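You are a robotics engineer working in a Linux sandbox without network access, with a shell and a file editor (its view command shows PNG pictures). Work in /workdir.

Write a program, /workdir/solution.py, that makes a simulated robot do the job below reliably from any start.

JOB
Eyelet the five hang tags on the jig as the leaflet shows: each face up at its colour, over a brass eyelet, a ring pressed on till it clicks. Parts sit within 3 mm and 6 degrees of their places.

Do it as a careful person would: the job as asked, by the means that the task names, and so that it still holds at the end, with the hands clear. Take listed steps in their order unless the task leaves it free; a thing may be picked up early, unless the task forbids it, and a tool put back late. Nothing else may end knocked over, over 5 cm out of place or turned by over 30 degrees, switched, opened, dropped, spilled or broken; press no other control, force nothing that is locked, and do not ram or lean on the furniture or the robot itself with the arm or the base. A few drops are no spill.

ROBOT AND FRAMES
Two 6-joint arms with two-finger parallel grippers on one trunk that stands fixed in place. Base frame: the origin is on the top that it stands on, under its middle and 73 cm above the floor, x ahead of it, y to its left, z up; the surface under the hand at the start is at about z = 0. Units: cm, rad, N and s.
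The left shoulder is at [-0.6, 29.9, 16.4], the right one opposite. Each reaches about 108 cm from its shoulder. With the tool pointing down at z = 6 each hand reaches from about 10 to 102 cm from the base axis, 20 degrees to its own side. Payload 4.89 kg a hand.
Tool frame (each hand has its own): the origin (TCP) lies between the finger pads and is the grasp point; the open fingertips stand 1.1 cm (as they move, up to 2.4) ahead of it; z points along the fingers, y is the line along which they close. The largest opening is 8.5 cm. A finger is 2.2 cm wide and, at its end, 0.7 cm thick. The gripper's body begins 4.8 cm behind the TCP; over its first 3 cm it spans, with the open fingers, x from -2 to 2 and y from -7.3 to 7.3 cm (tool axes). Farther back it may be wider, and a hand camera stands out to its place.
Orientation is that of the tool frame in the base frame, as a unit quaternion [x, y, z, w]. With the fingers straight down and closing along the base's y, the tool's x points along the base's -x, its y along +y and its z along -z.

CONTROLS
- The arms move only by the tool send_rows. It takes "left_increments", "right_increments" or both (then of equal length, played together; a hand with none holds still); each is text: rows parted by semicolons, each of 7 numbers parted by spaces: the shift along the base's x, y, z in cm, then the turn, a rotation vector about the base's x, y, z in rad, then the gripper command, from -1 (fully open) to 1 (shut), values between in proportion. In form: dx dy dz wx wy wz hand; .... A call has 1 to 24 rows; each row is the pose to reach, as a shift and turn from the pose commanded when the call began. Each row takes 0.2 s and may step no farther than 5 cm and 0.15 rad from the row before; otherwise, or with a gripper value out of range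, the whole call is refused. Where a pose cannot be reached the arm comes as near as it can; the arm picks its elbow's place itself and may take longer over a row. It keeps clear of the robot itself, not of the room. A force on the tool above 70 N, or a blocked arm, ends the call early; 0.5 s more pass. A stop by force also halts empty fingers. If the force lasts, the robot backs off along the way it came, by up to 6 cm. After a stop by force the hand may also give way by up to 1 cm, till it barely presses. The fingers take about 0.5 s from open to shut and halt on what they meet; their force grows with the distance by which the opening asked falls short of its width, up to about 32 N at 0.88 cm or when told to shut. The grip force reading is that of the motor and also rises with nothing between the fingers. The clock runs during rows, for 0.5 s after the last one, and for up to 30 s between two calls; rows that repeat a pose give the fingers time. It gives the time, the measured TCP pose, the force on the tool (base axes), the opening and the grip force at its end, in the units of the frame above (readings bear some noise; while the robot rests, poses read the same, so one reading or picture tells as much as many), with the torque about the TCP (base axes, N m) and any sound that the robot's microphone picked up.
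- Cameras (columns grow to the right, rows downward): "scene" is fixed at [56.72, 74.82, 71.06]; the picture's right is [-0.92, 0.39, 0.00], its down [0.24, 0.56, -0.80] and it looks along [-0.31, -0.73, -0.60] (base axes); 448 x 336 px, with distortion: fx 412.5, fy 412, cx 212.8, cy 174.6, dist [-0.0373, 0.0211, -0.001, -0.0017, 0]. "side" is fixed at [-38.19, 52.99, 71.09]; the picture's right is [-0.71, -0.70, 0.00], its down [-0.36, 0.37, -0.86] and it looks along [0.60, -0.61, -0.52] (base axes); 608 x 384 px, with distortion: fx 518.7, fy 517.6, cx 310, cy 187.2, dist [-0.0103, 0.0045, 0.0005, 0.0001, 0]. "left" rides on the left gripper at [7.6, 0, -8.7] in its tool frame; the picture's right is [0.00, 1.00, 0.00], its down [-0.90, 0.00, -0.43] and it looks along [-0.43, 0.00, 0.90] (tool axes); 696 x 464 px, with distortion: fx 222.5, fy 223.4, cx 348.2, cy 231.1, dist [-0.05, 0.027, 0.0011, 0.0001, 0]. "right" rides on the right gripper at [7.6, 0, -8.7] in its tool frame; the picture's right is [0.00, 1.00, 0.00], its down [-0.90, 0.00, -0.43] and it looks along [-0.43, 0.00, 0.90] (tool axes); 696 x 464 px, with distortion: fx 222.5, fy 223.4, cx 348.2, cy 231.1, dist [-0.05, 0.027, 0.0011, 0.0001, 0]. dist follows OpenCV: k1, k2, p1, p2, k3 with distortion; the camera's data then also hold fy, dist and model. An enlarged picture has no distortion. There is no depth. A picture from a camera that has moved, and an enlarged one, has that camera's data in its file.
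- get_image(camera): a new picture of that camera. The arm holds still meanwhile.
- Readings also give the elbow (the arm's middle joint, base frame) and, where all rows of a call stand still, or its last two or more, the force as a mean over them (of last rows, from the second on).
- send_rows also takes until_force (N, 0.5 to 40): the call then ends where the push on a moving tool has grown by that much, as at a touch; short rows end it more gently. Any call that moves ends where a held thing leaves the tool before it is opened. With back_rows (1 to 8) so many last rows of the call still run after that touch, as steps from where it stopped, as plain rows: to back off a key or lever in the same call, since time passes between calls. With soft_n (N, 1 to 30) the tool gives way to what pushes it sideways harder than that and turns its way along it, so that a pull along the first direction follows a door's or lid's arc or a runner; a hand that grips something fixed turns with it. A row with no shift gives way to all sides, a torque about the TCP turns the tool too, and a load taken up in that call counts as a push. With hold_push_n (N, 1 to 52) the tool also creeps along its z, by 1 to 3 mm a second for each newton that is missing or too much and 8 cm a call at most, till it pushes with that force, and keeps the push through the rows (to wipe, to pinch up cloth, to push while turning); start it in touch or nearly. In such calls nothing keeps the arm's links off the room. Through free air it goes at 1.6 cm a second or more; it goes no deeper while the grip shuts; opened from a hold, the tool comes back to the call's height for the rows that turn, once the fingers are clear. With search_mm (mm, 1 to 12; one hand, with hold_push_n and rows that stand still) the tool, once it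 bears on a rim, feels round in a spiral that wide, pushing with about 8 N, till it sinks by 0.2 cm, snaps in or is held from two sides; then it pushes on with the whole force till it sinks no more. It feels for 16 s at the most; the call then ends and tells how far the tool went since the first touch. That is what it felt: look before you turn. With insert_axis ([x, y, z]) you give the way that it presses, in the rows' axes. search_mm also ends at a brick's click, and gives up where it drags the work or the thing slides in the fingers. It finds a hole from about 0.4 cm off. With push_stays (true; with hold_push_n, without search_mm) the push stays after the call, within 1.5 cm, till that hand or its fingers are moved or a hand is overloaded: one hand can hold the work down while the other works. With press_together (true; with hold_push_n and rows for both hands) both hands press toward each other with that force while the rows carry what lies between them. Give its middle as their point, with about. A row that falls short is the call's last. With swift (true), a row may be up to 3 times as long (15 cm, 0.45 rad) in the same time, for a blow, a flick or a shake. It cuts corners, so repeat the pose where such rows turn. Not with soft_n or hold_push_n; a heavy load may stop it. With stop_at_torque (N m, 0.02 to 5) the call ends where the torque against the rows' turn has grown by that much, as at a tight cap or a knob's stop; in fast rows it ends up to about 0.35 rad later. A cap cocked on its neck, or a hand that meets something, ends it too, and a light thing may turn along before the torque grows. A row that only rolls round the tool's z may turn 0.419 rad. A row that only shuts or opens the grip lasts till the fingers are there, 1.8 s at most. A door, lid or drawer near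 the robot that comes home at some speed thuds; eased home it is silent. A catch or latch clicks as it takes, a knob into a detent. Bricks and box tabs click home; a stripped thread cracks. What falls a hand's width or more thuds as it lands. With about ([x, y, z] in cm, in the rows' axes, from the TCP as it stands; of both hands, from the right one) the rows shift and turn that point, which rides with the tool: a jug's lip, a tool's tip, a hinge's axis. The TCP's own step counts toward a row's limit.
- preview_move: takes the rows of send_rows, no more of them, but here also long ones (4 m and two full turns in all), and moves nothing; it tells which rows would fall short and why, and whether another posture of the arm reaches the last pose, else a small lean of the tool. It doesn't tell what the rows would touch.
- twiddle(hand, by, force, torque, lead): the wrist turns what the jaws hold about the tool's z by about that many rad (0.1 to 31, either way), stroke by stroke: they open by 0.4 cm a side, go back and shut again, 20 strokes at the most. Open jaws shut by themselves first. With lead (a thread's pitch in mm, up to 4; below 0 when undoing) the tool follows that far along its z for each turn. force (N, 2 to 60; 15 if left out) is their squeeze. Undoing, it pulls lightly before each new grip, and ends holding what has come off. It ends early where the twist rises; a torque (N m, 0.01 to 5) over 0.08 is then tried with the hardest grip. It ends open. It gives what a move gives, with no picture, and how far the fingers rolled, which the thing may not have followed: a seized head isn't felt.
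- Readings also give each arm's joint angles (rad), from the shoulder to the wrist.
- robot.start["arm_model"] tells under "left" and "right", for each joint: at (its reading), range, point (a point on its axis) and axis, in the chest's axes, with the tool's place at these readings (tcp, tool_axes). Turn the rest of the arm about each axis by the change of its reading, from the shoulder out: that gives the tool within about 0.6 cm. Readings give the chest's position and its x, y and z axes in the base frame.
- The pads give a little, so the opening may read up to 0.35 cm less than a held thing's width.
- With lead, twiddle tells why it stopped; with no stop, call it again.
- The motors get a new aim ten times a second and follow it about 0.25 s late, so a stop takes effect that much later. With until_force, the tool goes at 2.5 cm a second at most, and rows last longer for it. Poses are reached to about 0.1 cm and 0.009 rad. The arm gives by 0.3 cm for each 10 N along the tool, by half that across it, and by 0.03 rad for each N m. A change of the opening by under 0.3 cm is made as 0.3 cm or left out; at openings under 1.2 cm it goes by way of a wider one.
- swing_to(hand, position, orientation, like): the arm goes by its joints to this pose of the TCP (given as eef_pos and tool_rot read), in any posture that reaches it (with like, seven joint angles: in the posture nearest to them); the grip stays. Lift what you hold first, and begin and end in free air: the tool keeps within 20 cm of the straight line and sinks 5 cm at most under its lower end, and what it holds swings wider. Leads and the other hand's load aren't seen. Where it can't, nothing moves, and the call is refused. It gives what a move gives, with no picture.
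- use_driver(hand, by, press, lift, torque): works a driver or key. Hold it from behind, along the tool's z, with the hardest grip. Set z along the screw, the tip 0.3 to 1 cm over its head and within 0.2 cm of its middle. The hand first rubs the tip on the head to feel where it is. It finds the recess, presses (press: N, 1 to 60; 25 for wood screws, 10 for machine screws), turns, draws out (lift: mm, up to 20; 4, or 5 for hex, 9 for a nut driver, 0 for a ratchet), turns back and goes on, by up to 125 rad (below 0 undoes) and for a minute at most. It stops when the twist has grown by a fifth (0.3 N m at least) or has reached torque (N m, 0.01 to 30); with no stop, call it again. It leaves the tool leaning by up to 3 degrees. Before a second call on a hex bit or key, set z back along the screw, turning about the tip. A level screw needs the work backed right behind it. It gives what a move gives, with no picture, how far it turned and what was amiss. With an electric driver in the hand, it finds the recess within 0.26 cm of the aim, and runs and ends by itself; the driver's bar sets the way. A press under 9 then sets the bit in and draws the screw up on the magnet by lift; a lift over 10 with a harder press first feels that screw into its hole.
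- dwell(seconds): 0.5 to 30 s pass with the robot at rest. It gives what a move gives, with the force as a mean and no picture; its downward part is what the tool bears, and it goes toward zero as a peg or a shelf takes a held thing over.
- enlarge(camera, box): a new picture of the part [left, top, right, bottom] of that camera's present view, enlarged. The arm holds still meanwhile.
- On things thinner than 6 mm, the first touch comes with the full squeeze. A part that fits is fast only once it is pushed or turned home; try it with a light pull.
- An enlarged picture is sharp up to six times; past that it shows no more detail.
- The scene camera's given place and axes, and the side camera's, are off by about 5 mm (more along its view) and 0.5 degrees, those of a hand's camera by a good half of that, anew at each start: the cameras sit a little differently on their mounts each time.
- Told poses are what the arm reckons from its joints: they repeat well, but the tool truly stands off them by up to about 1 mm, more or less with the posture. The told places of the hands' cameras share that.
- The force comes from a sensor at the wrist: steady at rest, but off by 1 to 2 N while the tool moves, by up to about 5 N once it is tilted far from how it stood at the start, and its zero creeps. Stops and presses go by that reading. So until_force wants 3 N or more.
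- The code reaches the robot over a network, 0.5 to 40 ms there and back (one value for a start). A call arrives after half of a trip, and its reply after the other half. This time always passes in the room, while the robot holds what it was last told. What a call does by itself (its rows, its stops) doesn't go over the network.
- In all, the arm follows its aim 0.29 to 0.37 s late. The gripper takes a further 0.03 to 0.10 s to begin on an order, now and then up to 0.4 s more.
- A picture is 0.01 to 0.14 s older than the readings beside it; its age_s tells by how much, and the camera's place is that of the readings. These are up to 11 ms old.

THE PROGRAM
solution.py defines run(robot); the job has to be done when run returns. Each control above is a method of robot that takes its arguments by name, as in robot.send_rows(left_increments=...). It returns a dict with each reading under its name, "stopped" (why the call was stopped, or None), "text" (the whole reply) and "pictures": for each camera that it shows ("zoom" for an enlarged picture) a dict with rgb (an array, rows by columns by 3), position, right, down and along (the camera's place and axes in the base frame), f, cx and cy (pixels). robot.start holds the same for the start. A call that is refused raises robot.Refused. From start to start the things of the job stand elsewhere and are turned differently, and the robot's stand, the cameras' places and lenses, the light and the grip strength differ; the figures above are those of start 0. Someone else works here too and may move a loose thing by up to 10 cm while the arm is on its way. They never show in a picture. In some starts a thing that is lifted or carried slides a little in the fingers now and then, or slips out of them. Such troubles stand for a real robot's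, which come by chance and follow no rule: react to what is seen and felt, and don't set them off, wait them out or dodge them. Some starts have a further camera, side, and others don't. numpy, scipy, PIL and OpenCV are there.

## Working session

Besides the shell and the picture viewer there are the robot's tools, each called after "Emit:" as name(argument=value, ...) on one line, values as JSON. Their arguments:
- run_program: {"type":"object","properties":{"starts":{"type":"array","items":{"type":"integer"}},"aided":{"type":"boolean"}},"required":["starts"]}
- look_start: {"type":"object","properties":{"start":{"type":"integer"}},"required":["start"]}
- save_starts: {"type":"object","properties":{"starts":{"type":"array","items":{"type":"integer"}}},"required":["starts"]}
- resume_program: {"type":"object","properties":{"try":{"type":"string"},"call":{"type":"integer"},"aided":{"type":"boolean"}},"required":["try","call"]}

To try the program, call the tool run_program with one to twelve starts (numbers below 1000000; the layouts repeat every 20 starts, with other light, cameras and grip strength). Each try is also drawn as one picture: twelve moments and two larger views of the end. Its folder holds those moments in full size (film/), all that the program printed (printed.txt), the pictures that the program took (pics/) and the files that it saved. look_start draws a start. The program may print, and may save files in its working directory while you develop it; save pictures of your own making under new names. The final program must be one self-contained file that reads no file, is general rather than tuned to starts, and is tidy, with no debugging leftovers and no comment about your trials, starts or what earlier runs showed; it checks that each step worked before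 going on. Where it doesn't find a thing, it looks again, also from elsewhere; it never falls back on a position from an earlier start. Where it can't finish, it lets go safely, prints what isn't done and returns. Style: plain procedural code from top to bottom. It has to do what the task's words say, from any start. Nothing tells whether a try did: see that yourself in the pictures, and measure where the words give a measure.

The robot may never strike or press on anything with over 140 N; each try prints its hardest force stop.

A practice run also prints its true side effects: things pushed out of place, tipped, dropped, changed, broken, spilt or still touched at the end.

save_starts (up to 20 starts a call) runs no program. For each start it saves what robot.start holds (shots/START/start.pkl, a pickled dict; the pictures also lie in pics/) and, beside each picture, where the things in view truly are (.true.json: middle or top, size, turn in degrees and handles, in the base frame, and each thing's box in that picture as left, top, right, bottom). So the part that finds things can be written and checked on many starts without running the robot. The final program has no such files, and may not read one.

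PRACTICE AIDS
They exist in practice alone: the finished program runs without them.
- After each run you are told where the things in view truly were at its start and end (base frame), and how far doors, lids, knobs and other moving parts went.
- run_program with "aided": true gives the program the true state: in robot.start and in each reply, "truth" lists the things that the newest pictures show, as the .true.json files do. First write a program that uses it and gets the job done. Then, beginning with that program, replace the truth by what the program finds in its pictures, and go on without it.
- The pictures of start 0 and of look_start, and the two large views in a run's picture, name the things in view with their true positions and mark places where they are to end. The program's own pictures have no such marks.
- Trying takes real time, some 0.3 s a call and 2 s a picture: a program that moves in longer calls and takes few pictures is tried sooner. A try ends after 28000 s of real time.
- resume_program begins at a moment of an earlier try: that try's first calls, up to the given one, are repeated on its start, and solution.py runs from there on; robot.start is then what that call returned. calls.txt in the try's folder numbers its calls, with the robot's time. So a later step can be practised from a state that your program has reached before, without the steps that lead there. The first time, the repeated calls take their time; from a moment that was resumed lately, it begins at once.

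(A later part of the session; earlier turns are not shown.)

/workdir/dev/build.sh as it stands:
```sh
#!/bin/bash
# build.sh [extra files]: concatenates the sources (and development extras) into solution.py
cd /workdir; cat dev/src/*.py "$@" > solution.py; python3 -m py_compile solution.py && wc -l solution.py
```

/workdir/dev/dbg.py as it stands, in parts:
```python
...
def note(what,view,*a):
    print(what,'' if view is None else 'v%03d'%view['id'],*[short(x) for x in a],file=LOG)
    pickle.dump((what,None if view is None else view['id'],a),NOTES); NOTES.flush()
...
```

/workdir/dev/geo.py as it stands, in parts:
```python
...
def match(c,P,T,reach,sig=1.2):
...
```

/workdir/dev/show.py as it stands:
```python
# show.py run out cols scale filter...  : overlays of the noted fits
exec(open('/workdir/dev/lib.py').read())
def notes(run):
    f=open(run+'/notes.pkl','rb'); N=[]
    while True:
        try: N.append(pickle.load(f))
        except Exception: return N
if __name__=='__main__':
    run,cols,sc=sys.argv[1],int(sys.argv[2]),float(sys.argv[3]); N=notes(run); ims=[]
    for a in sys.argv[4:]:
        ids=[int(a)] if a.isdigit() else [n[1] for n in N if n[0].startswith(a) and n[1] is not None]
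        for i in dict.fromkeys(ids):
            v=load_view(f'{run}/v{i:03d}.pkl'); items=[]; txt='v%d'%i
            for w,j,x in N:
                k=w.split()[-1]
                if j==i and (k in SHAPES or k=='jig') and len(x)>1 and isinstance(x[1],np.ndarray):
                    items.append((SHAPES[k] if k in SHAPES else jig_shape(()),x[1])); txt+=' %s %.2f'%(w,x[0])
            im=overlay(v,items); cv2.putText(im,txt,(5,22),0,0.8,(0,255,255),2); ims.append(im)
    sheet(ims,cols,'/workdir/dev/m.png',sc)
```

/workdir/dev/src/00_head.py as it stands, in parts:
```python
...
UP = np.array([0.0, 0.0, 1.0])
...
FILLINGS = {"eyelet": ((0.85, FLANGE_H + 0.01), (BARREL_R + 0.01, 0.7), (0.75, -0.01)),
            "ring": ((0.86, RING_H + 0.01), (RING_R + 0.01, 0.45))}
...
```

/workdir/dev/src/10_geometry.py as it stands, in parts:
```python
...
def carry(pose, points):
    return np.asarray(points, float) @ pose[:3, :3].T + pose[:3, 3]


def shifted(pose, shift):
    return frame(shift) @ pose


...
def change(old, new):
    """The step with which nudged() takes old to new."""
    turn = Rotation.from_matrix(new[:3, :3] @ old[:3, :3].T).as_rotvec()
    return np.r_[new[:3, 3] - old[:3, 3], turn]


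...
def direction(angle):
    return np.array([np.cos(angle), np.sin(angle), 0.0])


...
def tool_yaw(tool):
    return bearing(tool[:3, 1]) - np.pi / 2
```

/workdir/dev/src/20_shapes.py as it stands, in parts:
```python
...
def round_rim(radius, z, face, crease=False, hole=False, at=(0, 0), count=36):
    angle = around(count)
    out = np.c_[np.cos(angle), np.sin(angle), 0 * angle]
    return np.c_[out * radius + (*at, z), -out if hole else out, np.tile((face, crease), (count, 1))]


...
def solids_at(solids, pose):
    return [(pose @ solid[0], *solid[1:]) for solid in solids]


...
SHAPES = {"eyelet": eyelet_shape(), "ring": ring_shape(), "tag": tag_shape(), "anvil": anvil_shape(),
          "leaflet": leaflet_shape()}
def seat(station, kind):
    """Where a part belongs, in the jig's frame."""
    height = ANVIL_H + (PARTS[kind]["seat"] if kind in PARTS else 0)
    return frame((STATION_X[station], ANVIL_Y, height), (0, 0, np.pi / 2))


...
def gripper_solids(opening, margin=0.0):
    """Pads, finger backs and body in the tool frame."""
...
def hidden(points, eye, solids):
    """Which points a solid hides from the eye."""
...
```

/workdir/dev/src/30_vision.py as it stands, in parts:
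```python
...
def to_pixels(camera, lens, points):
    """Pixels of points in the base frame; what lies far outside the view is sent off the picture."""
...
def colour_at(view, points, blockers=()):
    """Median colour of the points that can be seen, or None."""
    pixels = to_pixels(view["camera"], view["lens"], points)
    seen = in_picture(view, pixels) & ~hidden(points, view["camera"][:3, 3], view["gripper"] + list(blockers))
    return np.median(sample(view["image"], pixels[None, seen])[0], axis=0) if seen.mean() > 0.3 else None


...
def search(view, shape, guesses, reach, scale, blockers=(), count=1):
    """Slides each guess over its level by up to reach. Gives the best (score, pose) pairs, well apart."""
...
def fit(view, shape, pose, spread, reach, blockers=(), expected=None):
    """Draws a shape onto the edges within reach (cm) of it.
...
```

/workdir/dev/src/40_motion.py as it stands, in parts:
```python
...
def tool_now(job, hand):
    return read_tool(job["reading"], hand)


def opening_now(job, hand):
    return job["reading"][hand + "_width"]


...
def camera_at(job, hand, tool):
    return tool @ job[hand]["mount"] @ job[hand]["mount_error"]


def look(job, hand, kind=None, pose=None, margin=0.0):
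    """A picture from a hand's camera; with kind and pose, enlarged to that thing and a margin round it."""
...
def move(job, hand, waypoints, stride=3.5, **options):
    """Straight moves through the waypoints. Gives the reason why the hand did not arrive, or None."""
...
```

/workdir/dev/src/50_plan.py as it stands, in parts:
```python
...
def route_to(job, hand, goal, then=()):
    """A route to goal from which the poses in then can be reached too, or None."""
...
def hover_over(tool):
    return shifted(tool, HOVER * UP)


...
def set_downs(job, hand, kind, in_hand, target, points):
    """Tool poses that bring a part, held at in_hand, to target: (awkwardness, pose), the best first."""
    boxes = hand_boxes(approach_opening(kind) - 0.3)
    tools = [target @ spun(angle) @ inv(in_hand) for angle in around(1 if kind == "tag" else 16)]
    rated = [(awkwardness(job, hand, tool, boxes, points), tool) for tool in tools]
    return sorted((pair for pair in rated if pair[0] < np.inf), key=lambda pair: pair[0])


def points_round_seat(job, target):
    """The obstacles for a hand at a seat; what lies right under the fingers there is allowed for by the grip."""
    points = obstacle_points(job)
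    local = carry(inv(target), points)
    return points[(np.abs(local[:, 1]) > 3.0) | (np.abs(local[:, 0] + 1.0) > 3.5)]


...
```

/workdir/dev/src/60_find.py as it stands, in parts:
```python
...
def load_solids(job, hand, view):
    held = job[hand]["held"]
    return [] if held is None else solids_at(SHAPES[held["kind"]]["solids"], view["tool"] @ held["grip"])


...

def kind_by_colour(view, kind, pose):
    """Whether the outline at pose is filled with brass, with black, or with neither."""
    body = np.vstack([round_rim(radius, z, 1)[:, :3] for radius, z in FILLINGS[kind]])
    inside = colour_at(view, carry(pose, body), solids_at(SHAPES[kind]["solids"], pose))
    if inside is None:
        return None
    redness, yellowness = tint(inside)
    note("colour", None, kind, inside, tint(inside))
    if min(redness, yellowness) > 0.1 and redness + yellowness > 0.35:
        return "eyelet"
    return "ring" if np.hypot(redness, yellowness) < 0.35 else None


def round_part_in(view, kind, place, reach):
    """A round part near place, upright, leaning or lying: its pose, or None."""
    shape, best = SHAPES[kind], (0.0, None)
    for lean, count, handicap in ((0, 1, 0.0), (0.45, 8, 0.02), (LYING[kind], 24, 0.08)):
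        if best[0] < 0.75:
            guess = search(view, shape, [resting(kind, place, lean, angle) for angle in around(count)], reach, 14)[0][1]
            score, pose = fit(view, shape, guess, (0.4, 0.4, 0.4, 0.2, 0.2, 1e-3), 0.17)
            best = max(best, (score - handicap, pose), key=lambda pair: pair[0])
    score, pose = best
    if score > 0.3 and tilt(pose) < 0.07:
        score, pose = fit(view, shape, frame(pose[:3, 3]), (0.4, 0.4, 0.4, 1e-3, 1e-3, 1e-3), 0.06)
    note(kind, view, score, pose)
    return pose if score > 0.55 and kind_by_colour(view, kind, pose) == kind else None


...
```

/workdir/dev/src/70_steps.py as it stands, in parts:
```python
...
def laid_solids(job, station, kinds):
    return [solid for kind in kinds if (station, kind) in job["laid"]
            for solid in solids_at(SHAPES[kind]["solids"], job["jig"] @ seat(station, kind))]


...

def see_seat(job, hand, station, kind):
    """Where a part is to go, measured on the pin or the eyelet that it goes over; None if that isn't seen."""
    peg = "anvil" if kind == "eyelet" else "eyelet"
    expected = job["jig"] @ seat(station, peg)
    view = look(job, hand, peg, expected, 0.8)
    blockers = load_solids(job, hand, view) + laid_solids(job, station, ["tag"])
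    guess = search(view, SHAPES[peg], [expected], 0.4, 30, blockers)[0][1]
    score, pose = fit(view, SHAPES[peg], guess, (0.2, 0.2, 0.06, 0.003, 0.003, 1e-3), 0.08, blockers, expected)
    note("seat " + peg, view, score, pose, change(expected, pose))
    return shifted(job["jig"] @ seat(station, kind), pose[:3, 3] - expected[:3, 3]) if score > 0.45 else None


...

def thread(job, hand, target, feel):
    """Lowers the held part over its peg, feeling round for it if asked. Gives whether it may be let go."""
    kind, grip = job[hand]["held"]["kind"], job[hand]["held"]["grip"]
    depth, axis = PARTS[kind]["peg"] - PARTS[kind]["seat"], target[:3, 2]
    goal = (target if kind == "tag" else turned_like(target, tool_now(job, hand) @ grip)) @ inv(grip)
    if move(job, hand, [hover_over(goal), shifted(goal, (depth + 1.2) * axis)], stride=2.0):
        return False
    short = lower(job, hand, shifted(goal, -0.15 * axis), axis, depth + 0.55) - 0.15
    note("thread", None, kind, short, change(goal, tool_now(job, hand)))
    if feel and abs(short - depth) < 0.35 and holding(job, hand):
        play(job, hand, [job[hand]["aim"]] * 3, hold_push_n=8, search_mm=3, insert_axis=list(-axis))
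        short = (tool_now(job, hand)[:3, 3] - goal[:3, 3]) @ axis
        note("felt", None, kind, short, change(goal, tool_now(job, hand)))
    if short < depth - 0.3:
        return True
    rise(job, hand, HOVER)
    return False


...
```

```bash
cd /workdir; grep -nE '^(>|<)|^ring|^colour +ring|^suspects.*ring|^leaflet' runs/011_start4/log.txt | cut -c1-260 | grep -vE 'eyelet|tag' | head -60; cat runs/011_start4/printed.txt
```

```text
5:leaflet v000 0.833 <[50.33  8.67  0.6 ] [0. 0. 0.]>
6:> find_jig left
9:< find_jig True c10
23:> find_jig right
28:< find_jig True c33
56:suspects v011 ring [[0.980 [ 37.101 -13.148   0.5  ]] [0.56 [ 44.601 -14.148   0.5  ]] [0.260 [ 56.637 -10.648   0.5  ]] [1.190 [42.101 -5.363  0.5  ]] [0.740 [33.494 -5.72   0.5  ]] [0.580 [56.673 -4.684  0.5  ]] [0.710 [25.601 -3.077  0.5  ]] [0.16 [49.95
57:ring v020 0.478 <[32.23 30.81  1.14] [ 0.088 -0.106  0.   ]>
58:ring v021 0.333 <[45.36 30.85  0.58] [ 0.106 -0.049 -0.   ]>
59:ring v022 0.305 <[45.23 38.12  0.8 ] [ 0. -0. -0.]>
60:ring v023 0.471 <[32.31 38.58  0.95] [ 0.35  -0.111 -0.025]>
72:suspects v024 ring [[0.290 [ 35.552 -30.403   0.5  ]] [0.77 [ 29.767 -27.367   0.5  ]] [0.920 [ 35.481 -22.76    0.5  ]] [1.000 [ 20.66 -21.26   0.5 ]] [1.0 [ 31.231 -18.188   0.5  ]] [1.020 [ 37.374 -18.045   0.5  ]] [1.100 [ 45.231 -15.01    0.5  ]] [1.10
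73:ring v029 0.869 <[42.37 -5.06  0.57] [ 0. -0. -0.]>
74:colour  ring [51.348 43.923 35.12 ] [0.2  0.14]
75:ring v030 0.898 <[ 37.32 -12.52   0.66] [ 0. -0. -0.]>
76:colour  ring [58.281 50.031 40.461] [0.199 0.138]
77:ring v031 0.879 <[ 45.25 -15.09   0.61] [ 0. -0. -0.]>
78:colour  ring [45.12  38.078 28.877] [0.22  0.165]
79:ring v032 0.887 <[ 37.31 -18.02   0.71] [-0. -0. -0.]>
80:colour  ring [54.124 46.656 36.754] [0.202 0.152]
81:ring v033 0.832 <[ 35.42 -22.8    0.7 ] [-0.  0.  0.]>
82:colour  ring [49.179 42.014 32.062] [0.214 0.166]
87:suspects v034 ring [[0.300 [  0.964 -38.685   0.5  ]] [0.420 [ -7.108 -37.292   0.5  ]] [0.18 [ 13.857 -31.149   0.5  ]] [1.090 [ 29.678 -27.256   0.5  ]] [1.130 [ 35.428 -22.899   0.5  ]] [0.980 [ 20.428 -21.149   0.5  ]] [1.130 [ 31.142 -17.899   0.5  ]] 
88:ring v036 0.853 <[ 45.22 -15.08   0.66] [-0. -0. -0.]>
89:colour  ring [44.535 37.753 28.99 ] [0.212 0.157]
90:ring v037 0.908 <[ 35.4  -22.77   0.69] [-0. -0. -0.]>
91:colour  ring [46.037 39.567 31.443] [0.193 0.14 ]
92:ring v038 0.911 <[ 37.29 -17.96   0.71] [-0. -0. -0.]>
93:colour  ring [57.54  49.638 40.672] [0.19  0.129]
95:suspects v039 ring [[0.560 [ 23.042 -67.071   0.5  ]] [0.400 [  6.506 -65.036   0.5  ]] [0.330 [ 12.042 -64.607   0.5  ]] [0.330 [ 17.899 -64.25    0.5  ]] [0.340 [ 21.399 -64.964   0.5  ]] [0.24 [ -5.065 -61.536   0.5  ]] [0.470 [  9.399 -46.821   0.5  ]] 
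96:ring v040 0.373 <[ 23.61 -66.51   0.98] [-0.053 -0.47  -0.012]>
97:ring v041 0.478 <[  9.48 -46.85   1.57] [-1.551 -0.06   0.06 ]>
100:suspects v042 ring [[0.830 [34.138  1.74   0.5  ]] [0.680 [26.138  4.311  0.5  ]] [0.31 [49.96   4.633  0.5  ]] [0.870 [34.281  8.633  0.5  ]] [0.650 [26.281 10.811  0.5  ]] [0.420 [62.674 13.668  0.5  ]] [0.630 [26.281 13.347  0.5  ]] [0.14 [22.638 14.276
101:ring v043 0.349 <[32.18 30.64  0.85] [ 0. -0. -0.]>
103:suspects v044 ring [[0.460 [52.986 29.611  0.5  ]] [0.560 [45.486 30.718  0.5  ]] [0.320 [58.093 30.825  0.5  ]] [0.330 [44.736 32.183  0.5  ]] [0.370 [40.593 32.433  0.5  ]] [0.640 [45.629 38.075  0.5  ]] [0.650 [32.379 38.04   0.5  ]] [0.370 [30.95  39.6
104:ring v045 0.470 <[32.24 45.46  1.14] [ 0.013 -0.149 -0.   ]>
105:ring v046 0.470 <[32.2  38.19  1.22] [-0.231 -0.168 -0.01 ]>
106:ring v047 0.294 <[45.25 38.07  0.44] [0.029 0.073 0.   ]>
107:ring v048 0.245 <[45.18 30.59  0.54] [-0.015  0.048 -0.   ]>
108:ring v049 0.414 <[ 9.08 46.11  1.61] [-1.545  0.004 -0.004]>
111:suspects v050 ring [[0.970 [ 29.689 -27.003   0.5  ]] [1.110 [ 35.439 -22.753   0.5  ]] [0.970 [ 20.725 -20.753   0.5  ]] [0.980 [ 31.296 -17.753   0.5  ]] [1.020 [ 37.332 -18.039   0.5  ]] [1.120 [ 45.332 -15.146   0.5  ]] [0.85 [ 31.26 -12.36   0.5 ]] [0
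112:ring v051 0.888 <[ 45.25 -15.09   0.6 ] [-0. -0. -0.]>
113:colour  ring [35.545 29.378 20.954] [0.235 0.182]
115:suspects v052 ring [[0.900 [ 20.601 -20.89    0.5  ]] [1.04 [ 31.28  -12.426   0.5  ]] [1.060 [ 37.137 -12.426   0.5  ]] [1.080 [13.351 -8.319  0.5  ]] [0.18 [20.03 -7.39  0.5 ]] [0.28 [-18.006  -6.462   0.5  ]] [0.32 [49.958 -6.283  0.5  ]] [0.560 [26.066
118:suspects v053 ring [[0.230 [ 58.593 -82.213   0.5  ]] [0.320 [ 59.522 -79.463   0.5  ]] [0.290 [ 53.272 -77.963   0.5  ]] [0.300 [ 56.879 -76.391   0.5  ]] [0.450 [ 47.379 -74.749   0.5  ]] [0.270 [ 52.45  -73.856   0.5  ]] [0.340 [ 52.343 -72.177   0.5  ]
119:ring v054 0.862 <[ 45.25 -15.08   0.54] [ 0. -0. -0.]>
120:colour  ring [55.673 47.427 38.476] [0.201 0.134]
121:< survey None c122
123:> take <[ 29.8  -27.4    0.19] [0. 0. 0.]> <[33.4  21.86  2.99] [ 0.     0.004 -0.   ]>
132:< take right c131
133:> lay right 0
146:< lay True c142
147:< fill right c142
149:> take <[12.98 -8.25  0.16] [ 0. -0. -0.]> <[33.37 15.45  2.98] [-0.002  0.002  0.   ]>
158:< take right c151
159:> lay right 1
172:< lay True c162
173:< fill right c162
175:> take <[ 31.34 -12.52   0.64] [-0.  0.  0.]> <[33.39  9.06  3.  ] [ 0.001  0.001 -0.001]>
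184:< take right c171
185:> lay right 2
Not done at station 1: ring not laid, ring not pressed home
Not done at station 2: ring not laid, ring not pressed home
Not done at station 3: ring not laid, ring not pressed home
Not done at station 4: ring not laid, ring not pressed home
Not done at station 5: ring not laid, ring not pressed home
```

```bash
cd /workdir; sed -n '259,266p' runs/011_start0/log.txt | cut -c1-250; grep -n 'fill . ring' runs/011_start4/log.txt; awk '/> fill 0 ring/{f=1} f' runs/011_start4/log.txt | cut -c1-200 | head -50; grep -h '^colour' runs/011_start4/log.txt | cut -c1-100 | head -24; grep -h '^colour' runs/011_start0/log.txt | cut -c1-100 | head -24
```

```text
< take left c228
> lay left 0
   c230 t246.9 l n18 [27.97 14.29  9.78] err [ 0.01  0.01 -0.03] F [-0.7, 0.5, -0.4] w 4.19 27.3   
   c231 t251.1 l n18 [15.1  -5.5  10.04] err [-0.06 -0.   -0.06] F [0.1, -0.1, -0.4] w 4.19 27.2   
jig v061 0.843 <[26.68  0.78  2.22] [-0.004  0.     0.71 ]> [0.843 0.843 0.356 0.159]
grip tag v062 0.920 <[14.48 -4.79  8.01] [-0.004 -0.004  2.284]> [ 0.035  0.022 -0.042 -0.001 -0.006 -0.004] [0.920 0.919 0.920 0.919 0.605]
seat eyelet v063 0.000 <[14.11 -5.14  3.08] [0.001 0.003 2.282]> [-0.4 -0.4  0.   0.   0.   0. ]
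   c236 t252.9 l n2 [15.11 -5.4  10.24] err [-0.03 -0.01 -0.03] F [-0.1, -0.4, -0.7] w 4.19 27.5   
381:> fill 0 ring
532:> fill 1 ring
676:> fill 2 ring
860:> fill 3 ring
1024:> fill 4 ring
> fill 0 ring
> take <[ 37.32 -12.52   0.66] [ 0. -0. -0.]> <[33.5  21.76  3.39] [-0.005  0.001 -0.007]>
   c334 t389.5 l n19 [38. 33. 48.] err [-0.04  0.02 -0.05] F [0.1, -0.6, 0.4] w 5.0 0.1   
   c337 t393.7 r n17 [ 37.32 -12.52   8.4 ] err [-0.01 -0.01  0.05] F [0.4, -0.1, -0.2] w 4.2 0.0   
ring v105 0.817 <[ 37.31 -12.47   0.61] [-0.  0.  0.]>
colour  ring [24.305 19.705 10.674] [0.275 0.261]
< take None c338
> survey [ring] [ 37.324 -12.524]
   c340 t396.1 r n8 [ 37.32 -12.52  22.  ] err [-0.04 -0.01 -0.03] F [0.2, 0.2, -0.3] w 8.52 0.0   
suspects v106 ring [[0.950 [ 35.319 -22.668   0.5  ]] [0.820 [ 37.283 -17.954   0.5  ]] [1.050 [ 45.355 -15.097   0.5  ]] [0.190 [ 41.212 -13.74    0.5  ]] [0.2 [ 58.319 -12.811   0.5  ]] [0.890 [ 37.
ring v107 0.835 <[ 37.32 -12.46   0.72] [-0.  0.  0.]>
colour  ring [53.713 47.544 36.085] [0.195 0.175]
   c344 t398.1 r n6 [34. -3. 22.] err [-0.05  0.02 -0.01] F [0.8, -0.1, -0.3] w 8.52 0.1   
suspects v108 ring [[1.110 [ 35.518 -22.762   0.5  ]] [1.010 [ 37.376 -18.012   0.5  ]] [1.100 [ 45.376 -14.976   0.5  ]] [0.960 [ 37.376 -12.512   0.5  ]] [0.570 [ 57.34  -10.441   0.5  ]] [0.590 [26
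ring v109 0.850 <[ 37.31 -12.42   0.69] [-0. -0. -0.]>
colour  ring [23.664 18.898 10.955] [0.265 0.231]
   c348 t401.2 r n11 [ 34. -27.  22.] err [ 0.01  0.01 -0.03] F [0.2, 0.6, -0.1] w 8.52 0.0   
suspects v110 ring [[0.290 [ 35.692 -30.419   0.5  ]] [0.940 [ 35.478 -22.776   0.5  ]] [1.010 [ 37.371 -18.062   0.5  ]] [1.120 [ 45.371 -15.169   0.5  ]] [1.090 [ 37.371 -12.419   0.5  ]] [0.310 [30
ring v111 0.895 <[ 37.36 -12.51   0.64] [ 0. -0. -0.]>
colour  ring [55.004 47.457 38.484] [0.192 0.134]
< survey None c350
> take <[ 37.36 -12.51   0.64] [ 0. -0. -0.]> <[33.5  21.76  3.39] [-0.005  0.001 -0.007]>
   c353 t404.5 r n10 [ 37.36 -12.51   8.39] err [ 0.03 -0.01  0.05] F [0.1, 0.2, -0.1] w 4.12 0.1   
ring v112 0.802 <[ 37.34 -12.45   0.59] [-0.  0.  0.]>
colour  ring [20.853 16.715  8.465] [0.273 0.261]
< take None c354
> survey [ring] [ 37.357 -12.509]
   c356 t406.8 r n8 [ 37.36 -12.51  22.  ] err [-0.04 -0.05 -0.02] F [0.3, 0.2, -0.5] w 8.48 0.1   
suspects v113 ring [[0.950 [ 35.35  -22.653   0.5  ]] [0.870 [ 37.314 -17.939   0.5  ]] [1.060 [ 45.243 -15.082   0.5  ]] [0.200 [ 41.243 -13.725   0.5  ]] [0.16 [ 60.778 -12.796   0.5  ]] [0.2 [ 57.5
ring v114 0.826 <[ 37.32 -12.45   0.72] [-0.  0.  0.]>
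colour  ring [56.183 49.232 37.483] [0.204 0.175]
   c360 t408.8 r n6 [34. -3. 22.] err [ 0.03  0.01 -0.03] F [0.5, 0.1, -0.2] w 8.48 0.0   
suspects v115 ring [[1.110 [ 35.435 -22.73    0.5  ]] [1.000 [ 37.327 -18.016   0.5  ]] [1.100 [ 45.292 -15.123   0.5  ]] [0.990 [ 37.327 -12.516   0.5  ]] [0.560 [ 57.292 -10.48    0.5  ]] [0.580 [25
ring v116 0.859 <[ 37.31 -12.42   0.68] [-0. -0. -0.]>
colour  ring [20.881 16.497  9.249] [0.261 0.226]
   c364 t411.9 r n11 [ 34. -27.  22.] err [0.06 0.05 0.02] F [0.5, 0.3, -0.1] w 8.48 0.0   
suspects v117 ring [[0.290 [ 35.906 -30.355   0.5  ]] [0.910 [ 35.549 -22.712   0.5  ]] [1.040 [ 37.442 -17.962   0.5  ]] [1.120 [ 45.334 -15.105   0.5  ]] [1.120 [ 37.442 -12.497   0.5  ]] [0.300 [30
ring v118 0.900 <[ 37.35 -12.49   0.65] [ 0. -0. -0.]>
colour  ring [56.102 48.304 39.079] [0.195 0.136]
< survey None c366
> take <[ 37.35 -12.49   0.65] [ 0. -0. -0.]> <[33.5  21.76  3.39] [-0.005  0.001 -0.007]>
   c369 t415.3 r n10 [ 37.35 -12.49   8.4 ] err [ 0.   -0.02  0.01] F [-0.1, 0.2, 0.0] w 4.12 0.2   
ring v119 0.805 <[ 37.34 -12.47   0.59] [-0.  0.  0.]>
colour  ring [21.087 16.932  8.535] [0.275 0.264]
< take None c370
> survey [ring] [ 37.347 -12.493]
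   c372 t417.6 r n8 [ 37.35 -12.49  22.  ] err [-0.04 -0.04  0.05] F [0.7, 0.1, -0.5] w 8.52 0.1   
suspects v120 ring [[0.920 [ 35.313 -22.627   0.5  ]] [0.830 [ 37.42  -18.055   0.5  ]] [1.050 [ 45.349 -15.055   0.5  ]] [0.180 [ 41.206 -15.127   0.5  ]] [0.21 [ 58.313 -12.77    0.5  ]] [0.19 [ 54.
ring v121 0.821 <[ 37.32 -12.43   0.74] [-0.  0.  0.]>
colour  ring [48.891 41.632 32.376] [0.21  0.155]
colour  eyelet [241.886 180.029  71.277] [0.683 0.706]
colour  eyelet [239.772 181.167  86.068] [0.593 0.574]
colour  eyelet [228.75  169.576  58.06 ] [0.741 0.803]
colour  eyelet [114.623  81.911   6.42 ] [1.046 1.307]
colour  ring [51.348 43.923 35.12 ] [0.2  0.14]
colour  ring [58.281 50.031 40.461] [0.199 0.138]
colour  ring [45.12  38.078 28.877] [0.22  0.165]
colour  ring [54.124 46.656 36.754] [0.202 0.152]
colour  ring [49.179 42.014 32.062] [0.214 0.166]
colour  eyelet [243.975 182.867  74.948] [0.663 0.683]
colour  ring [44.535 37.753 28.99 ] [0.212 0.157]
colour  ring [46.037 39.567 31.443] [0.193 0.14 ]
colour  ring [57.54  49.638 40.672] [0.19  0.129]
colour  ring [35.545 29.378 20.954] [0.235 0.182]
colour  ring [55.673 47.427 38.476] [0.201 0.134]
colour  eyelet [91.094 62.898  1.913] [1.073 1.323]
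colour  eyelet [98.568 69.708  3.003] [1.068 1.341]
colour  eyelet [112.609  80.67    7.331] [1.016 1.26 ]
colour  eyelet [84.436 59.537  1.67 ] [1.037 1.297]
colour  eyelet [90.74  64.48   3.436] [1.016 1.265]
colour  eyelet [82.574 57.846  1.643] [1.03  1.279]
colour  eyelet [95.767 68.064  3.327] [1.043 1.309]
colour  eyelet [91.847 64.639  1.659] [1.076 1.355]
colour  eyelet [117.266  83.881  11.598] [0.947 1.137]
colour  ring [107.904  68.195  62.387] [0.426 0.063]
colour  eyelet [254.372 212.509 157.306] [0.308 0.241]
colour  eyelet [140.703 102.643  22.105] [0.857 0.999]
colour  eyelet [251.323 203.302 136.717] [0.381 0.315]
colour  ring [45.546 40.127 41.214] [ 0.084 -0.017]
colour  ring [49.562 43.632 43.142] [0.101 0.007]
colour  ring [105.011  98.725  99.222] [ 0.052 -0.004]
colour  ring [71.458 66.12  64.89 ] [0.071 0.013]
colour  ring [33.674 28.1   26.464] [0.141 0.034]
colour  eyelet [135.659  98.067  17.484] [0.911 1.08 ]
colour  eyelet [116.962  81.466   6.6  ] [1.062 1.296]
colour  eyelet [123.868  90.811  15.65 ] [0.891 1.073]
colour  eyelet [93.8   66.253  2.965] [1.047 1.307]
colour  eyelet [122.353  89.634  10.644] [0.975 1.218]
colour  eyelet [97.09  68.523  4.027] [1.034 1.281]
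colour  eyelet [103.011  75.095   6.672] [0.982 1.234]
colour  eyelet [94.423 67.649  3.761] [1.022 1.284]
colour  eyelet [113.904  83.09    9.89 ] [0.959 1.188]
colour  eyelet [243.427 185.534  93.925] [0.559 0.529]
colour  eyelet [157.667 115.529  31.09 ] [0.8   0.902]
colour  eyelet [139.842 102.677  18.972] [0.896 1.076]
colour  ring [25.877 22.223 20.425] [0.118 0.043]
colour  ring [11.634  8.836 10.014] [ 0.087 -0.042]
colour  ring [12.856 10.105 10.637] [ 0.093 -0.018]
```

```bash
cd /workdir; awk '/> fill 3 tag/{f=1} f' runs/011_start0/log.txt | cut -c1-200 | head -32;  awk '/> fill 1 tag/{f=1} f' runs/011_start0/log.txt | cut -c1-200 | head -28
```

```text
> fill 3 tag
> take <[27.24 20.89  1.5 ] [ 0.006  0.001 -0.054]> <[29.11  7.78  3.22] [-0.008  0.006  2.279]>
   c672 t759.2 l n12 [26.24 20.93  8.29] err [-0.05  0.07  0.03] F [0.1, 0.2, -0.3] w 6.24 0.0   
tag v218 0.952 <[27.24 20.88  1.53] [ 0.006  0.002 -0.053]> [0.952 0.663]
   c674 t760.3 l n2 [26.25 20.92  6.32] err [ 0.01  0.02 -0.01] F [0.6, 0.1, -0.4] w 5.25 0.1   
   c675 t761.8 l n3 [26.25 20.92  4.82] err [ 0.   -0.   -0.06] F [0.4, 0.2, -0.6] w 5.25 0.0 {'until_force': 6.0}  
   c676 t764.6 l n11 [26.25 20.92  3.32] err [-0.02 -0.03 -0.01] F [0.4, 0.1, -0.1] w 5.25 0.0 {'until_force': 4.0}  
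   c677 t766.0 l n3 [26.24 20.91  3.31] err [-0.01 -0.02 -0.  ] F [0.7, 0.2, 0.0] w 4.19 31.7   
   c678 t767.6 l n5 [26.24 20.9   8.31] err [ 0. -0. -0.] F [0.7, 0.4, -0.8] w 4.19 31.7   
< take left c678
> lay left 3
   c680 t769.3 l n21 [29.76  7.02 10.01] err [-2.54 11.31 -0.38] F [0.4, 0.2, -0.4] w 3.36 0.1  stopped in row 5 (left hand): the held thing left the tool; the commanded pose is now the  
< lay False c680
> survey [tag] [27.22 18.33]
   c682 t772.0 l n8 [27.22 18.33 22.  ] err [-0.06 -0.01  0.06] F [0.6, 0.0, -0.1] w 8.51 0.1   
suspects v219 tag [[0.960 [40.262 28.274  1.617]] [0.960 [27.368 28.691  1.519]] [0.950 [27.668 20.179  1.525]] [0.720 [19.335 -1.349  1.942]] [0.740 [33.41  28.145  1.62 ]] [0.790 [24.444  2.953  1.9
tag v220 0.891 <[27.36 28.69  1.54] [-0.02  -0.012  0.039]> [0.891 0.691]
tag v221 0.952 <[27.67 20.19  1.58] [-0.    -0.001  0.093]> [0.952 0.672]
< survey None c685
> take <[27.67 20.19  1.58] [-0.    -0.001  0.093]> <[29.11  7.78  3.22] [-0.008  0.006  2.279]>
   c688 t774.7 l n7 [26.67 20.1   8.37] err [ 0.01  0.01 -0.03] F [0.2, -0.1, -0.4] w 6.24 0.1   
tag v222 0.971 <[27.66 20.21  1.54] [0.001 0.002 0.092]> [0.971 0.673]
   c690 t775.8 l n2 [26.66 20.11  6.33] err [-0.   -0.02  0.01] F [0.6, 0.5, 0.0] w 5.25 0.1   
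   c691 t777.3 l n3 [26.66 20.11  4.83] err [ 0.02 -0.02 -0.03] F [0.7, 0.3, -0.5] w 5.25 0.1 {'until_force': 6.0}  
   c692 t780.1 l n11 [26.66 20.11  3.33] err [ 0.02 -0.02 -0.02] F [0.3, -0.2, -0.3] w 5.25 0.0 {'until_force': 4.0}  
   c693 t781.5 l n3 [26.67 20.11  3.32] err [-0.06  0.3   0.04] F [-1.3, 13.1, 1.7] w 4.19 31.7   
   c694 t783.1 l n5 [26.61 20.41  8.36] err [ 0.07 -0.3  -0.07] F [-0.1, 0.1, -0.5] w 4.19 30.9   
< take left c694
> lay left 3
   c696 t787.8 l n20 [29.76  7.06 10.  ] err [-0.03  0.01 -0.02] F [0.6, 0.1, -0.4] w 4.19 30.7   
jig v223 0.783 <[26.66  0.75  2.18] [-0.007 -0.005  0.711]> [0.783 0.783 0.279 0.028]
grip tag v224 0.886 <[29.13  7.79  8.13] [-0.015  0.008  2.295]> [-0.015  0.029 -0.051  0.002 -0.004  0.013] [0.883 0.886 0.750 0.660 0.455]
> fill 1 tag
> take <[40.25 20.95  1.54] [-0.    -0.002 -0.036]> <[19.38 -0.59  3.28] [-0.002  0.003  2.281]>
   c628 t693.5 l n18 [36.05 26.79  9.5 ] err [-0.03 -0.03  0.03] F [0.3, -0.1, -0.5] w 6.24 0.1   
   c629 t696.1 l n10 [39.15 20.99  8.46] err [0.02 0.   0.03] F [0.1, -0.5, -0.3] w 6.24 0.1   
tag v208 0.953 <[40.22 20.92  1.59] [ 0.001 -0.008 -0.036]> [0.953 0.689]
   c631 t697.2 l n2 [39.11 20.96  6.51] err [-0.03 -0.01 -0.02] F [0.0, -0.4, -0.7] w 5.25 0.1   
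   c632 t698.6 l n3 [39.11 20.96  5.01] err [ 0.03  0.02 -0.01] F [0.2, -0.5, -0.6] w 5.25 0.1 {'until_force': 6.0}  
   c633 t701.5 l n11 [39.11 20.96  3.51] err [0.05 0.04 0.04] F [0.4, -0.4, -0.4] w 5.25 0.0 {'until_force': 4.0}  
   c634 t702.9 l n3 [39.13 20.97  3.52] err [0.03 0.03 0.03] F [0.3, -0.6, -0.4] w 4.19 25.7   
   c635 t704.5 l n5 [39.14 20.98  8.53] err [ 0.01 -0.03  0.03] F [0.3, -0.5, -1.3] w 4.19 25.5   
< take left c635
> lay left 1
   c637 t708.8 l n18 [26.42  4.73 10.17] err [ 0.02 -0.05 -0.01] F [0.7, 0.8, -1.1] w 4.19 25.2   
   c638 t710.2 l n4 [24.24  2.21 10.24] err [-0.04 -0.    0.  ] F [0.9, 0.5, -0.9] w 4.19 24.9   
jig v209 0.786 <[26.68  0.75  2.18] [ 0.003 -0.     0.71 ]> [0.786 0.786 0.466 0.498]
grip tag v210 0.860 <[23.52  3.02  8.18] [-0.05   0.026  2.288]> [-0.042 -0.013 -0.077  0.     0.044  0.012] [0.859 0.860 0.858 0.859 0.712]
seat eyelet v211 0.778 <[19.35 -0.56  3.02] [ 0.002 -0.003  2.281]> [-0.015  0.025 -0.006  0.001  0.    -0.   ]
   c642 t712.8 l n6 [20.06 -1.41  7.41] err [-0.06 -0.02 -0.06] F [1.0, 0.3, -0.5] w 4.19 25.4   
   c643 t714.0 l n2 [20.05 -1.41  6.61] err [-0.03 -0.02  0.01] F [0.7, 0.8, -0.6] w 4.19 26.3 {'until_force': 6.0}  
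   c644 t717.0 l n12 [20.05 -1.41  5.06] err [-0.02  0.03  0.17] F [0.7, 0.5, -0.4] w 4.19 24.7 {'until_force': 4.0} stopped in row 12 (left hand): the force on the tool changed by as much as was aske
thread  tag 0.020 [-0.024  0.026  0.021 -0.001 -0.006 -0.001]
   c645 t718.4 l n3 [20.03 -1.38  5.23] err [0. 0. 0.] F [0.1, 0.7, -0.3] w 4.93 0.1   
   c646 t720.0 l n5 [20.03 -1.38 10.23] err [-0.01  0.01 -0.04] F [0.7, 0.6, -0.8] w 4.93 0.1   
seated tag v212 0.911 <[19.31 -0.48  3.23] [-0.004 -0.005  2.278]> [ 0.111 -0.025  0.008 -0.004  0.003 -0.004]
< lay True c647
< fill left c647
> fill 2 tag
> take <[27.25 35.64  1.45] [-0.014  0.004  0.036]> <[24.22  3.59  3.23] [ 0.002 -0.002  2.281]>
```

```bash
cd /workdir; awk '/> fill 3 tag/{f=1} f' runs/011_start0/log.txt | cut -c1-200 | sed -n '33,48p'; python3 dev/show.py runs/011_start0 3 0.6 61 63 211 222 223 225
```

```text
seat eyelet v225 0.000 <[28.67  7.38  3.01] [-0.005  0.     2.282]> [-0.4 -0.4  0.   0.   0.   0. ]
   c701 t789.6 l n2 [29.71  7.07 10.04] err [0.02 0.   0.06] F [0.5, -0.2, -0.5] w 4.19 31.6   
jig v226 0.782 <[26.66  0.78  2.18] [-0.007 -0.005  0.711]> [0.782 0.782 -0.023 0.042]
grip tag v227 0.891 <[29.12  7.84  8.24] [-0.011  0.     2.284]> [-0.001  0.002 -0.001  0.003  0.     0.   ] [0.890 0.890 0.891 0.660 0.276]
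seat eyelet v228 0.000 <[28.68  7.41  3.01] [-0.005  0.001  2.281]> [-0.4 -0.4  0.   0.   0.   0. ]
   c706 t791.5 l n2 [29.72  7.1  10.04] err [ 0.01 -0.03  0.06] F [0.5, -0.2, -0.5] w 4.19 31.0   
jig v229 0.784 <[26.66  0.78  2.17] [-0.007 -0.005  0.71 ]> [0.784 0.784 0.057 0.033]
grip tag v230 0.887 <[29.13  7.84  8.24] [-0.01   0.002  2.284]> [-0.001 -0.002  0.004  0.002 -0.001  0.   ] [0.887 0.887 0.887 0.659 0.278]
seat eyelet v231 0.000 <[28.68  7.41  3.  ] [-0.005  0.001  2.281]> [-0.4 -0.4  0.   0.   0.   0. ]
   c711 t793.4 l n2 [29.71  7.1  10.03] err [ 0.02 -0.04 -0.03] F [0.3, -0.4, -0.4] w 4.19 31.0   
jig v232 0.793 <[26.65  0.77  2.2 ] [-0.007 -0.005  0.711]> [0.793 0.793 0.067 -0.068]
grip tag v233 0.889 <[29.12  7.82  8.16] [-0.01   0.003  2.284]> [ 0.001  0.001 -0.004  0.001  0.001 -0.   ] [0.889 0.889 0.889 0.695 0.235]
seat eyelet v234 0.000 <[28.66  7.4   3.02] [-0.007  0.001  2.281]> [-0.4 -0.4  0.   0.   0.   0. ]
> put_back left
   c716 t798.8 l n20 [26.7  20.1   8.37] err [-0.04  0.09 -0.03] F [0.3, 0.2, 0.0] w 4.19 30.9   
   c717 t801.0 l n5 [26.7  20.1   5.07] err [-0.    0.04  0.02] F [0.7, 0.4, -0.4] w 4.19 30.8 {'until_force': 6.0}  
```

View /workdir/dev/m.png

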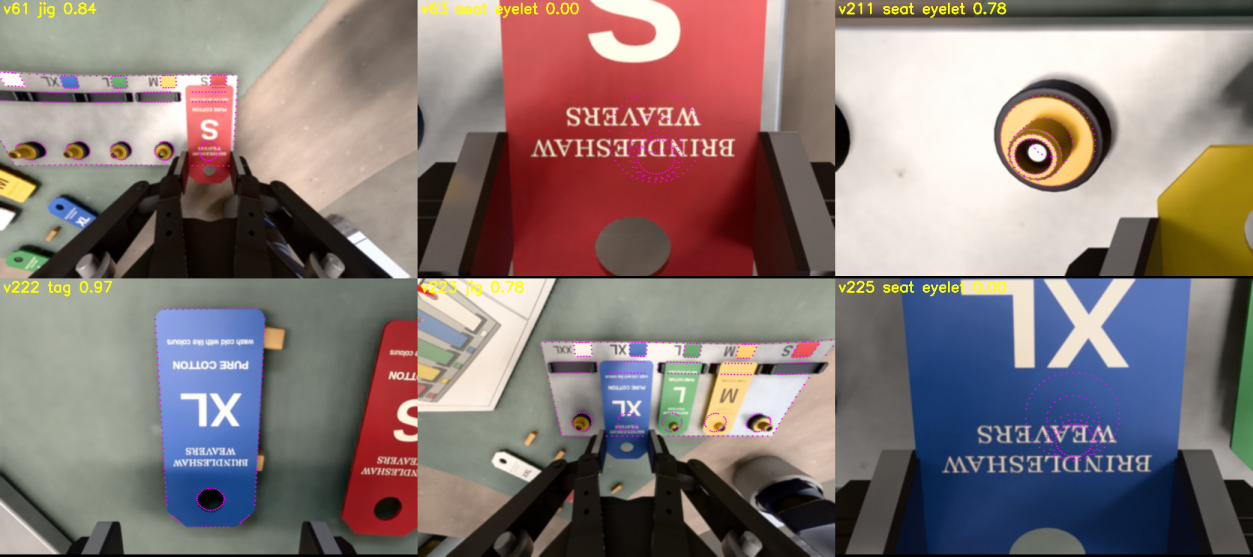

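```bash
cd /workdir; python3 - <<'E'
import re
p='dev/src/60_find.py'; s=open(p).read()
a=s.index('def kind_by_colour'); b=s.index('def round_part_in')
s=s[:a]+'''def kind_by_colour(view, kind, pose):
    """The round part whose colour, brass or black, fills the outline at pose; None if that is hidden."""
    body = np.vstack([round_rim(radius, z, 1)[:, :3] for radius, z in FILLINGS[kind]])
    inside = colour_at(view, carry(pose, body), solids_at(SHAPES[kind]["solids"], pose))
    if inside is None:
        return None
    note("colour", None, kind, inside, inside[:2].mean() - inside[2])
    return "eyelet" if inside[:2].mean() - inside[2] > 20 + 0.12 * inside.mean() else "ring"


'''+s[b:]
open(p,'w').write(s)

p='dev/src/70_steps.py'; s=open(p).read()
a=s.index('def see_seat'); b=s.index('def thread')
s=s[:a]+'''def peg_of(kind):
    return "anvil" if kind == "eyelet" else "eyelet"


def peg_in_sight(job, hand, station, tool):
    """Whether the camera, with the hand at tool, sees past the held part to the peg that it goes over."""
    held = job[hand]["held"]
    shape, pose = SHAPES[peg_of(held["kind"])], job["jig"] @ seat(station, peg_of(held["kind"]))
    blockers = solids_at(gripper_solids(opening_now(job, hand), 0.2), tool)
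    blockers += solids_at(SHAPES[held["kind"]]["solids"], tool @ held["grip"])
    points = carry(pose, shape["rims"][::4, :3])
    camera = camera_at(job, hand, tool)
    pixels = to_pixels(camera, job[hand]["lens"], points)
    inside = ((pixels > 20) & (pixels < job[hand]["picture_size"] - 20)).all(1)
    return np.mean(inside & ~hidden(points, camera[:3, 3], blockers)) > 0.85


def see_seat(job, hand, station, kind):
    """Where a part is to go, measured on the pin or the eyelet that it goes over; None if that isn't there."""
    peg = peg_of(kind)
    expected, target = job["jig"] @ seat(station, peg), job["jig"] @ seat(station, kind)
    if not peg_in_sight(job, hand, station, tool_now(job, hand)):
        return target
    view = look(job, hand, peg, expected, 0.8)
    blockers = load_solids(job, hand, view) + laid_solids(job, station, ["tag"])
    guess = search(view, SHAPES[peg], [expected], 0.4, 30, blockers)[0][1]
    score, pose = fit(view, SHAPES[peg], guess, (0.2, 0.2, 0.06, 0.003, 0.003, 1e-3), 0.08, blockers, expected)
    note("seat " + peg, view, score, pose, change(expected, pose))
    return shifted(target, pose[:3, 3] - expected[:3, 3]) if score > 0.45 else None


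def viewpoints(job, hand, station, tool):
    """Poses near the hover from which the peg can be seen, the nearest first, and last the hover itself."""
    forward = direction(tool_yaw(tool))
    aside = np.cross(UP, forward)
    aside *= 1 if (job["jig"][:3, 3] - tool[:3, 3]) @ aside > 0 else -1
    shifts = [(0, 0), (-2, 0), (0, 5.5), (0, -5.5), (3, 5.5), (3, -5.5), (0, 7), (0, -7)]
    poses = [shifted(hover_over(tool), a * forward + b * aside) for a, b in shifts]
    return [pose for pose in poses if peg_in_sight(job, hand, station, pose)] + [hover_over(tool)]


def bring(job, hand, station, skip=0):
    """Carries the held part to where its seat can be seen; skip picks another side. Gives whether it got there."""
    kind, grip = job[hand]["held"]["kind"], job[hand]["held"]["grip"]
    target = job["jig"] @ seat(station, kind)
    tools = [tool for _, tool in set_downs(job, hand, kind, grip, target, points_round_seat(job, target))]
    for tool in (tools[skip:] + tools[:skip])[:10]:
        for stop in viewpoints(job, hand, station, tool):
            poses = route_to(job, hand, stop, [hover_over(tool), tool])
            if poses is not None:
                return not move(job, hand, poses)
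    return False


'''+s[b:]
open(p,'w').write(s)
E
bash dev/build.sh dev/dbg.py
cat > dev/sum.py <<'E'
# sum.py RUNPREFIX : short digest of the logs
import sys,glob,re,os
for d in sorted(sum((glob.glob('/workdir/runs/%s*'%a) for a in sys.argv[1:]),[]),key=lambda d:(d.split('/')[-1][:3],int(d.split('start')[1]))):
    if not os.path.exists(d+'/log.txt'): print(d,'no log'); continue
    L=open(d+'/log.txt').read().split('\n'); cur='prep'; ev=[]; t=0
    for i,l in enumerate(L):
        m=re.match(r'\s+c(\d+) t([\d.]+)',l)
        if m: c,t=m.groups()
        if l.startswith('> fill'): cur=l[7:].replace(' ','')
        if 'left the tool' in l: ev.append('%s SLIP@c%s'%(cur,c))
        elif m and 'stopped' in l and 'as much as was aske' not in l: ev.append('%s STOP@c%s(%s)'%(cur,c,l.split('stopped')[1][:60]))
        elif m and 'thud' in l: ev.append('%s thud@c%s'%(cur,c))
        if l.startswith('< take None'): ev.append(cur+' take-'+l.split()[-1])
        if l.startswith('< lay False'): ev.append(cur+' lay-'+l.split()[-1])
        if l.startswith('< press False'): ev.append(cur+' press-'+l.split()[-1])
        if l.startswith('> put_back'): ev.append(cur+' putback')
        if l.startswith('> turn'): ev.append(cur+' turn')
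        if l.startswith('felt'): ev.append(cur+' felt')
        if l.startswith('grip '):
            m2=re.search(r'> \[([^\]]*)\]',l); v=[float(x) for x in m2.group(1).split()]
            sc=float(l.split()[3])
            if max(map(abs,v[:3]))>0.25 or abs(v[4])>0.2 or sc<0.5: ev.append('%s grip(%.2f %s)'%(cur,sc,' '.join('%.2f'%x for x in v)))
    print(d.split('/')[-1],'t',t,'c',c,'|',open(d+'/printed.txt').read().strip().replace('\n',' / ')[:400])
    if ev: print('     ','; '.join(ev)[:700])
E
```

```text
1473 solution.py
```

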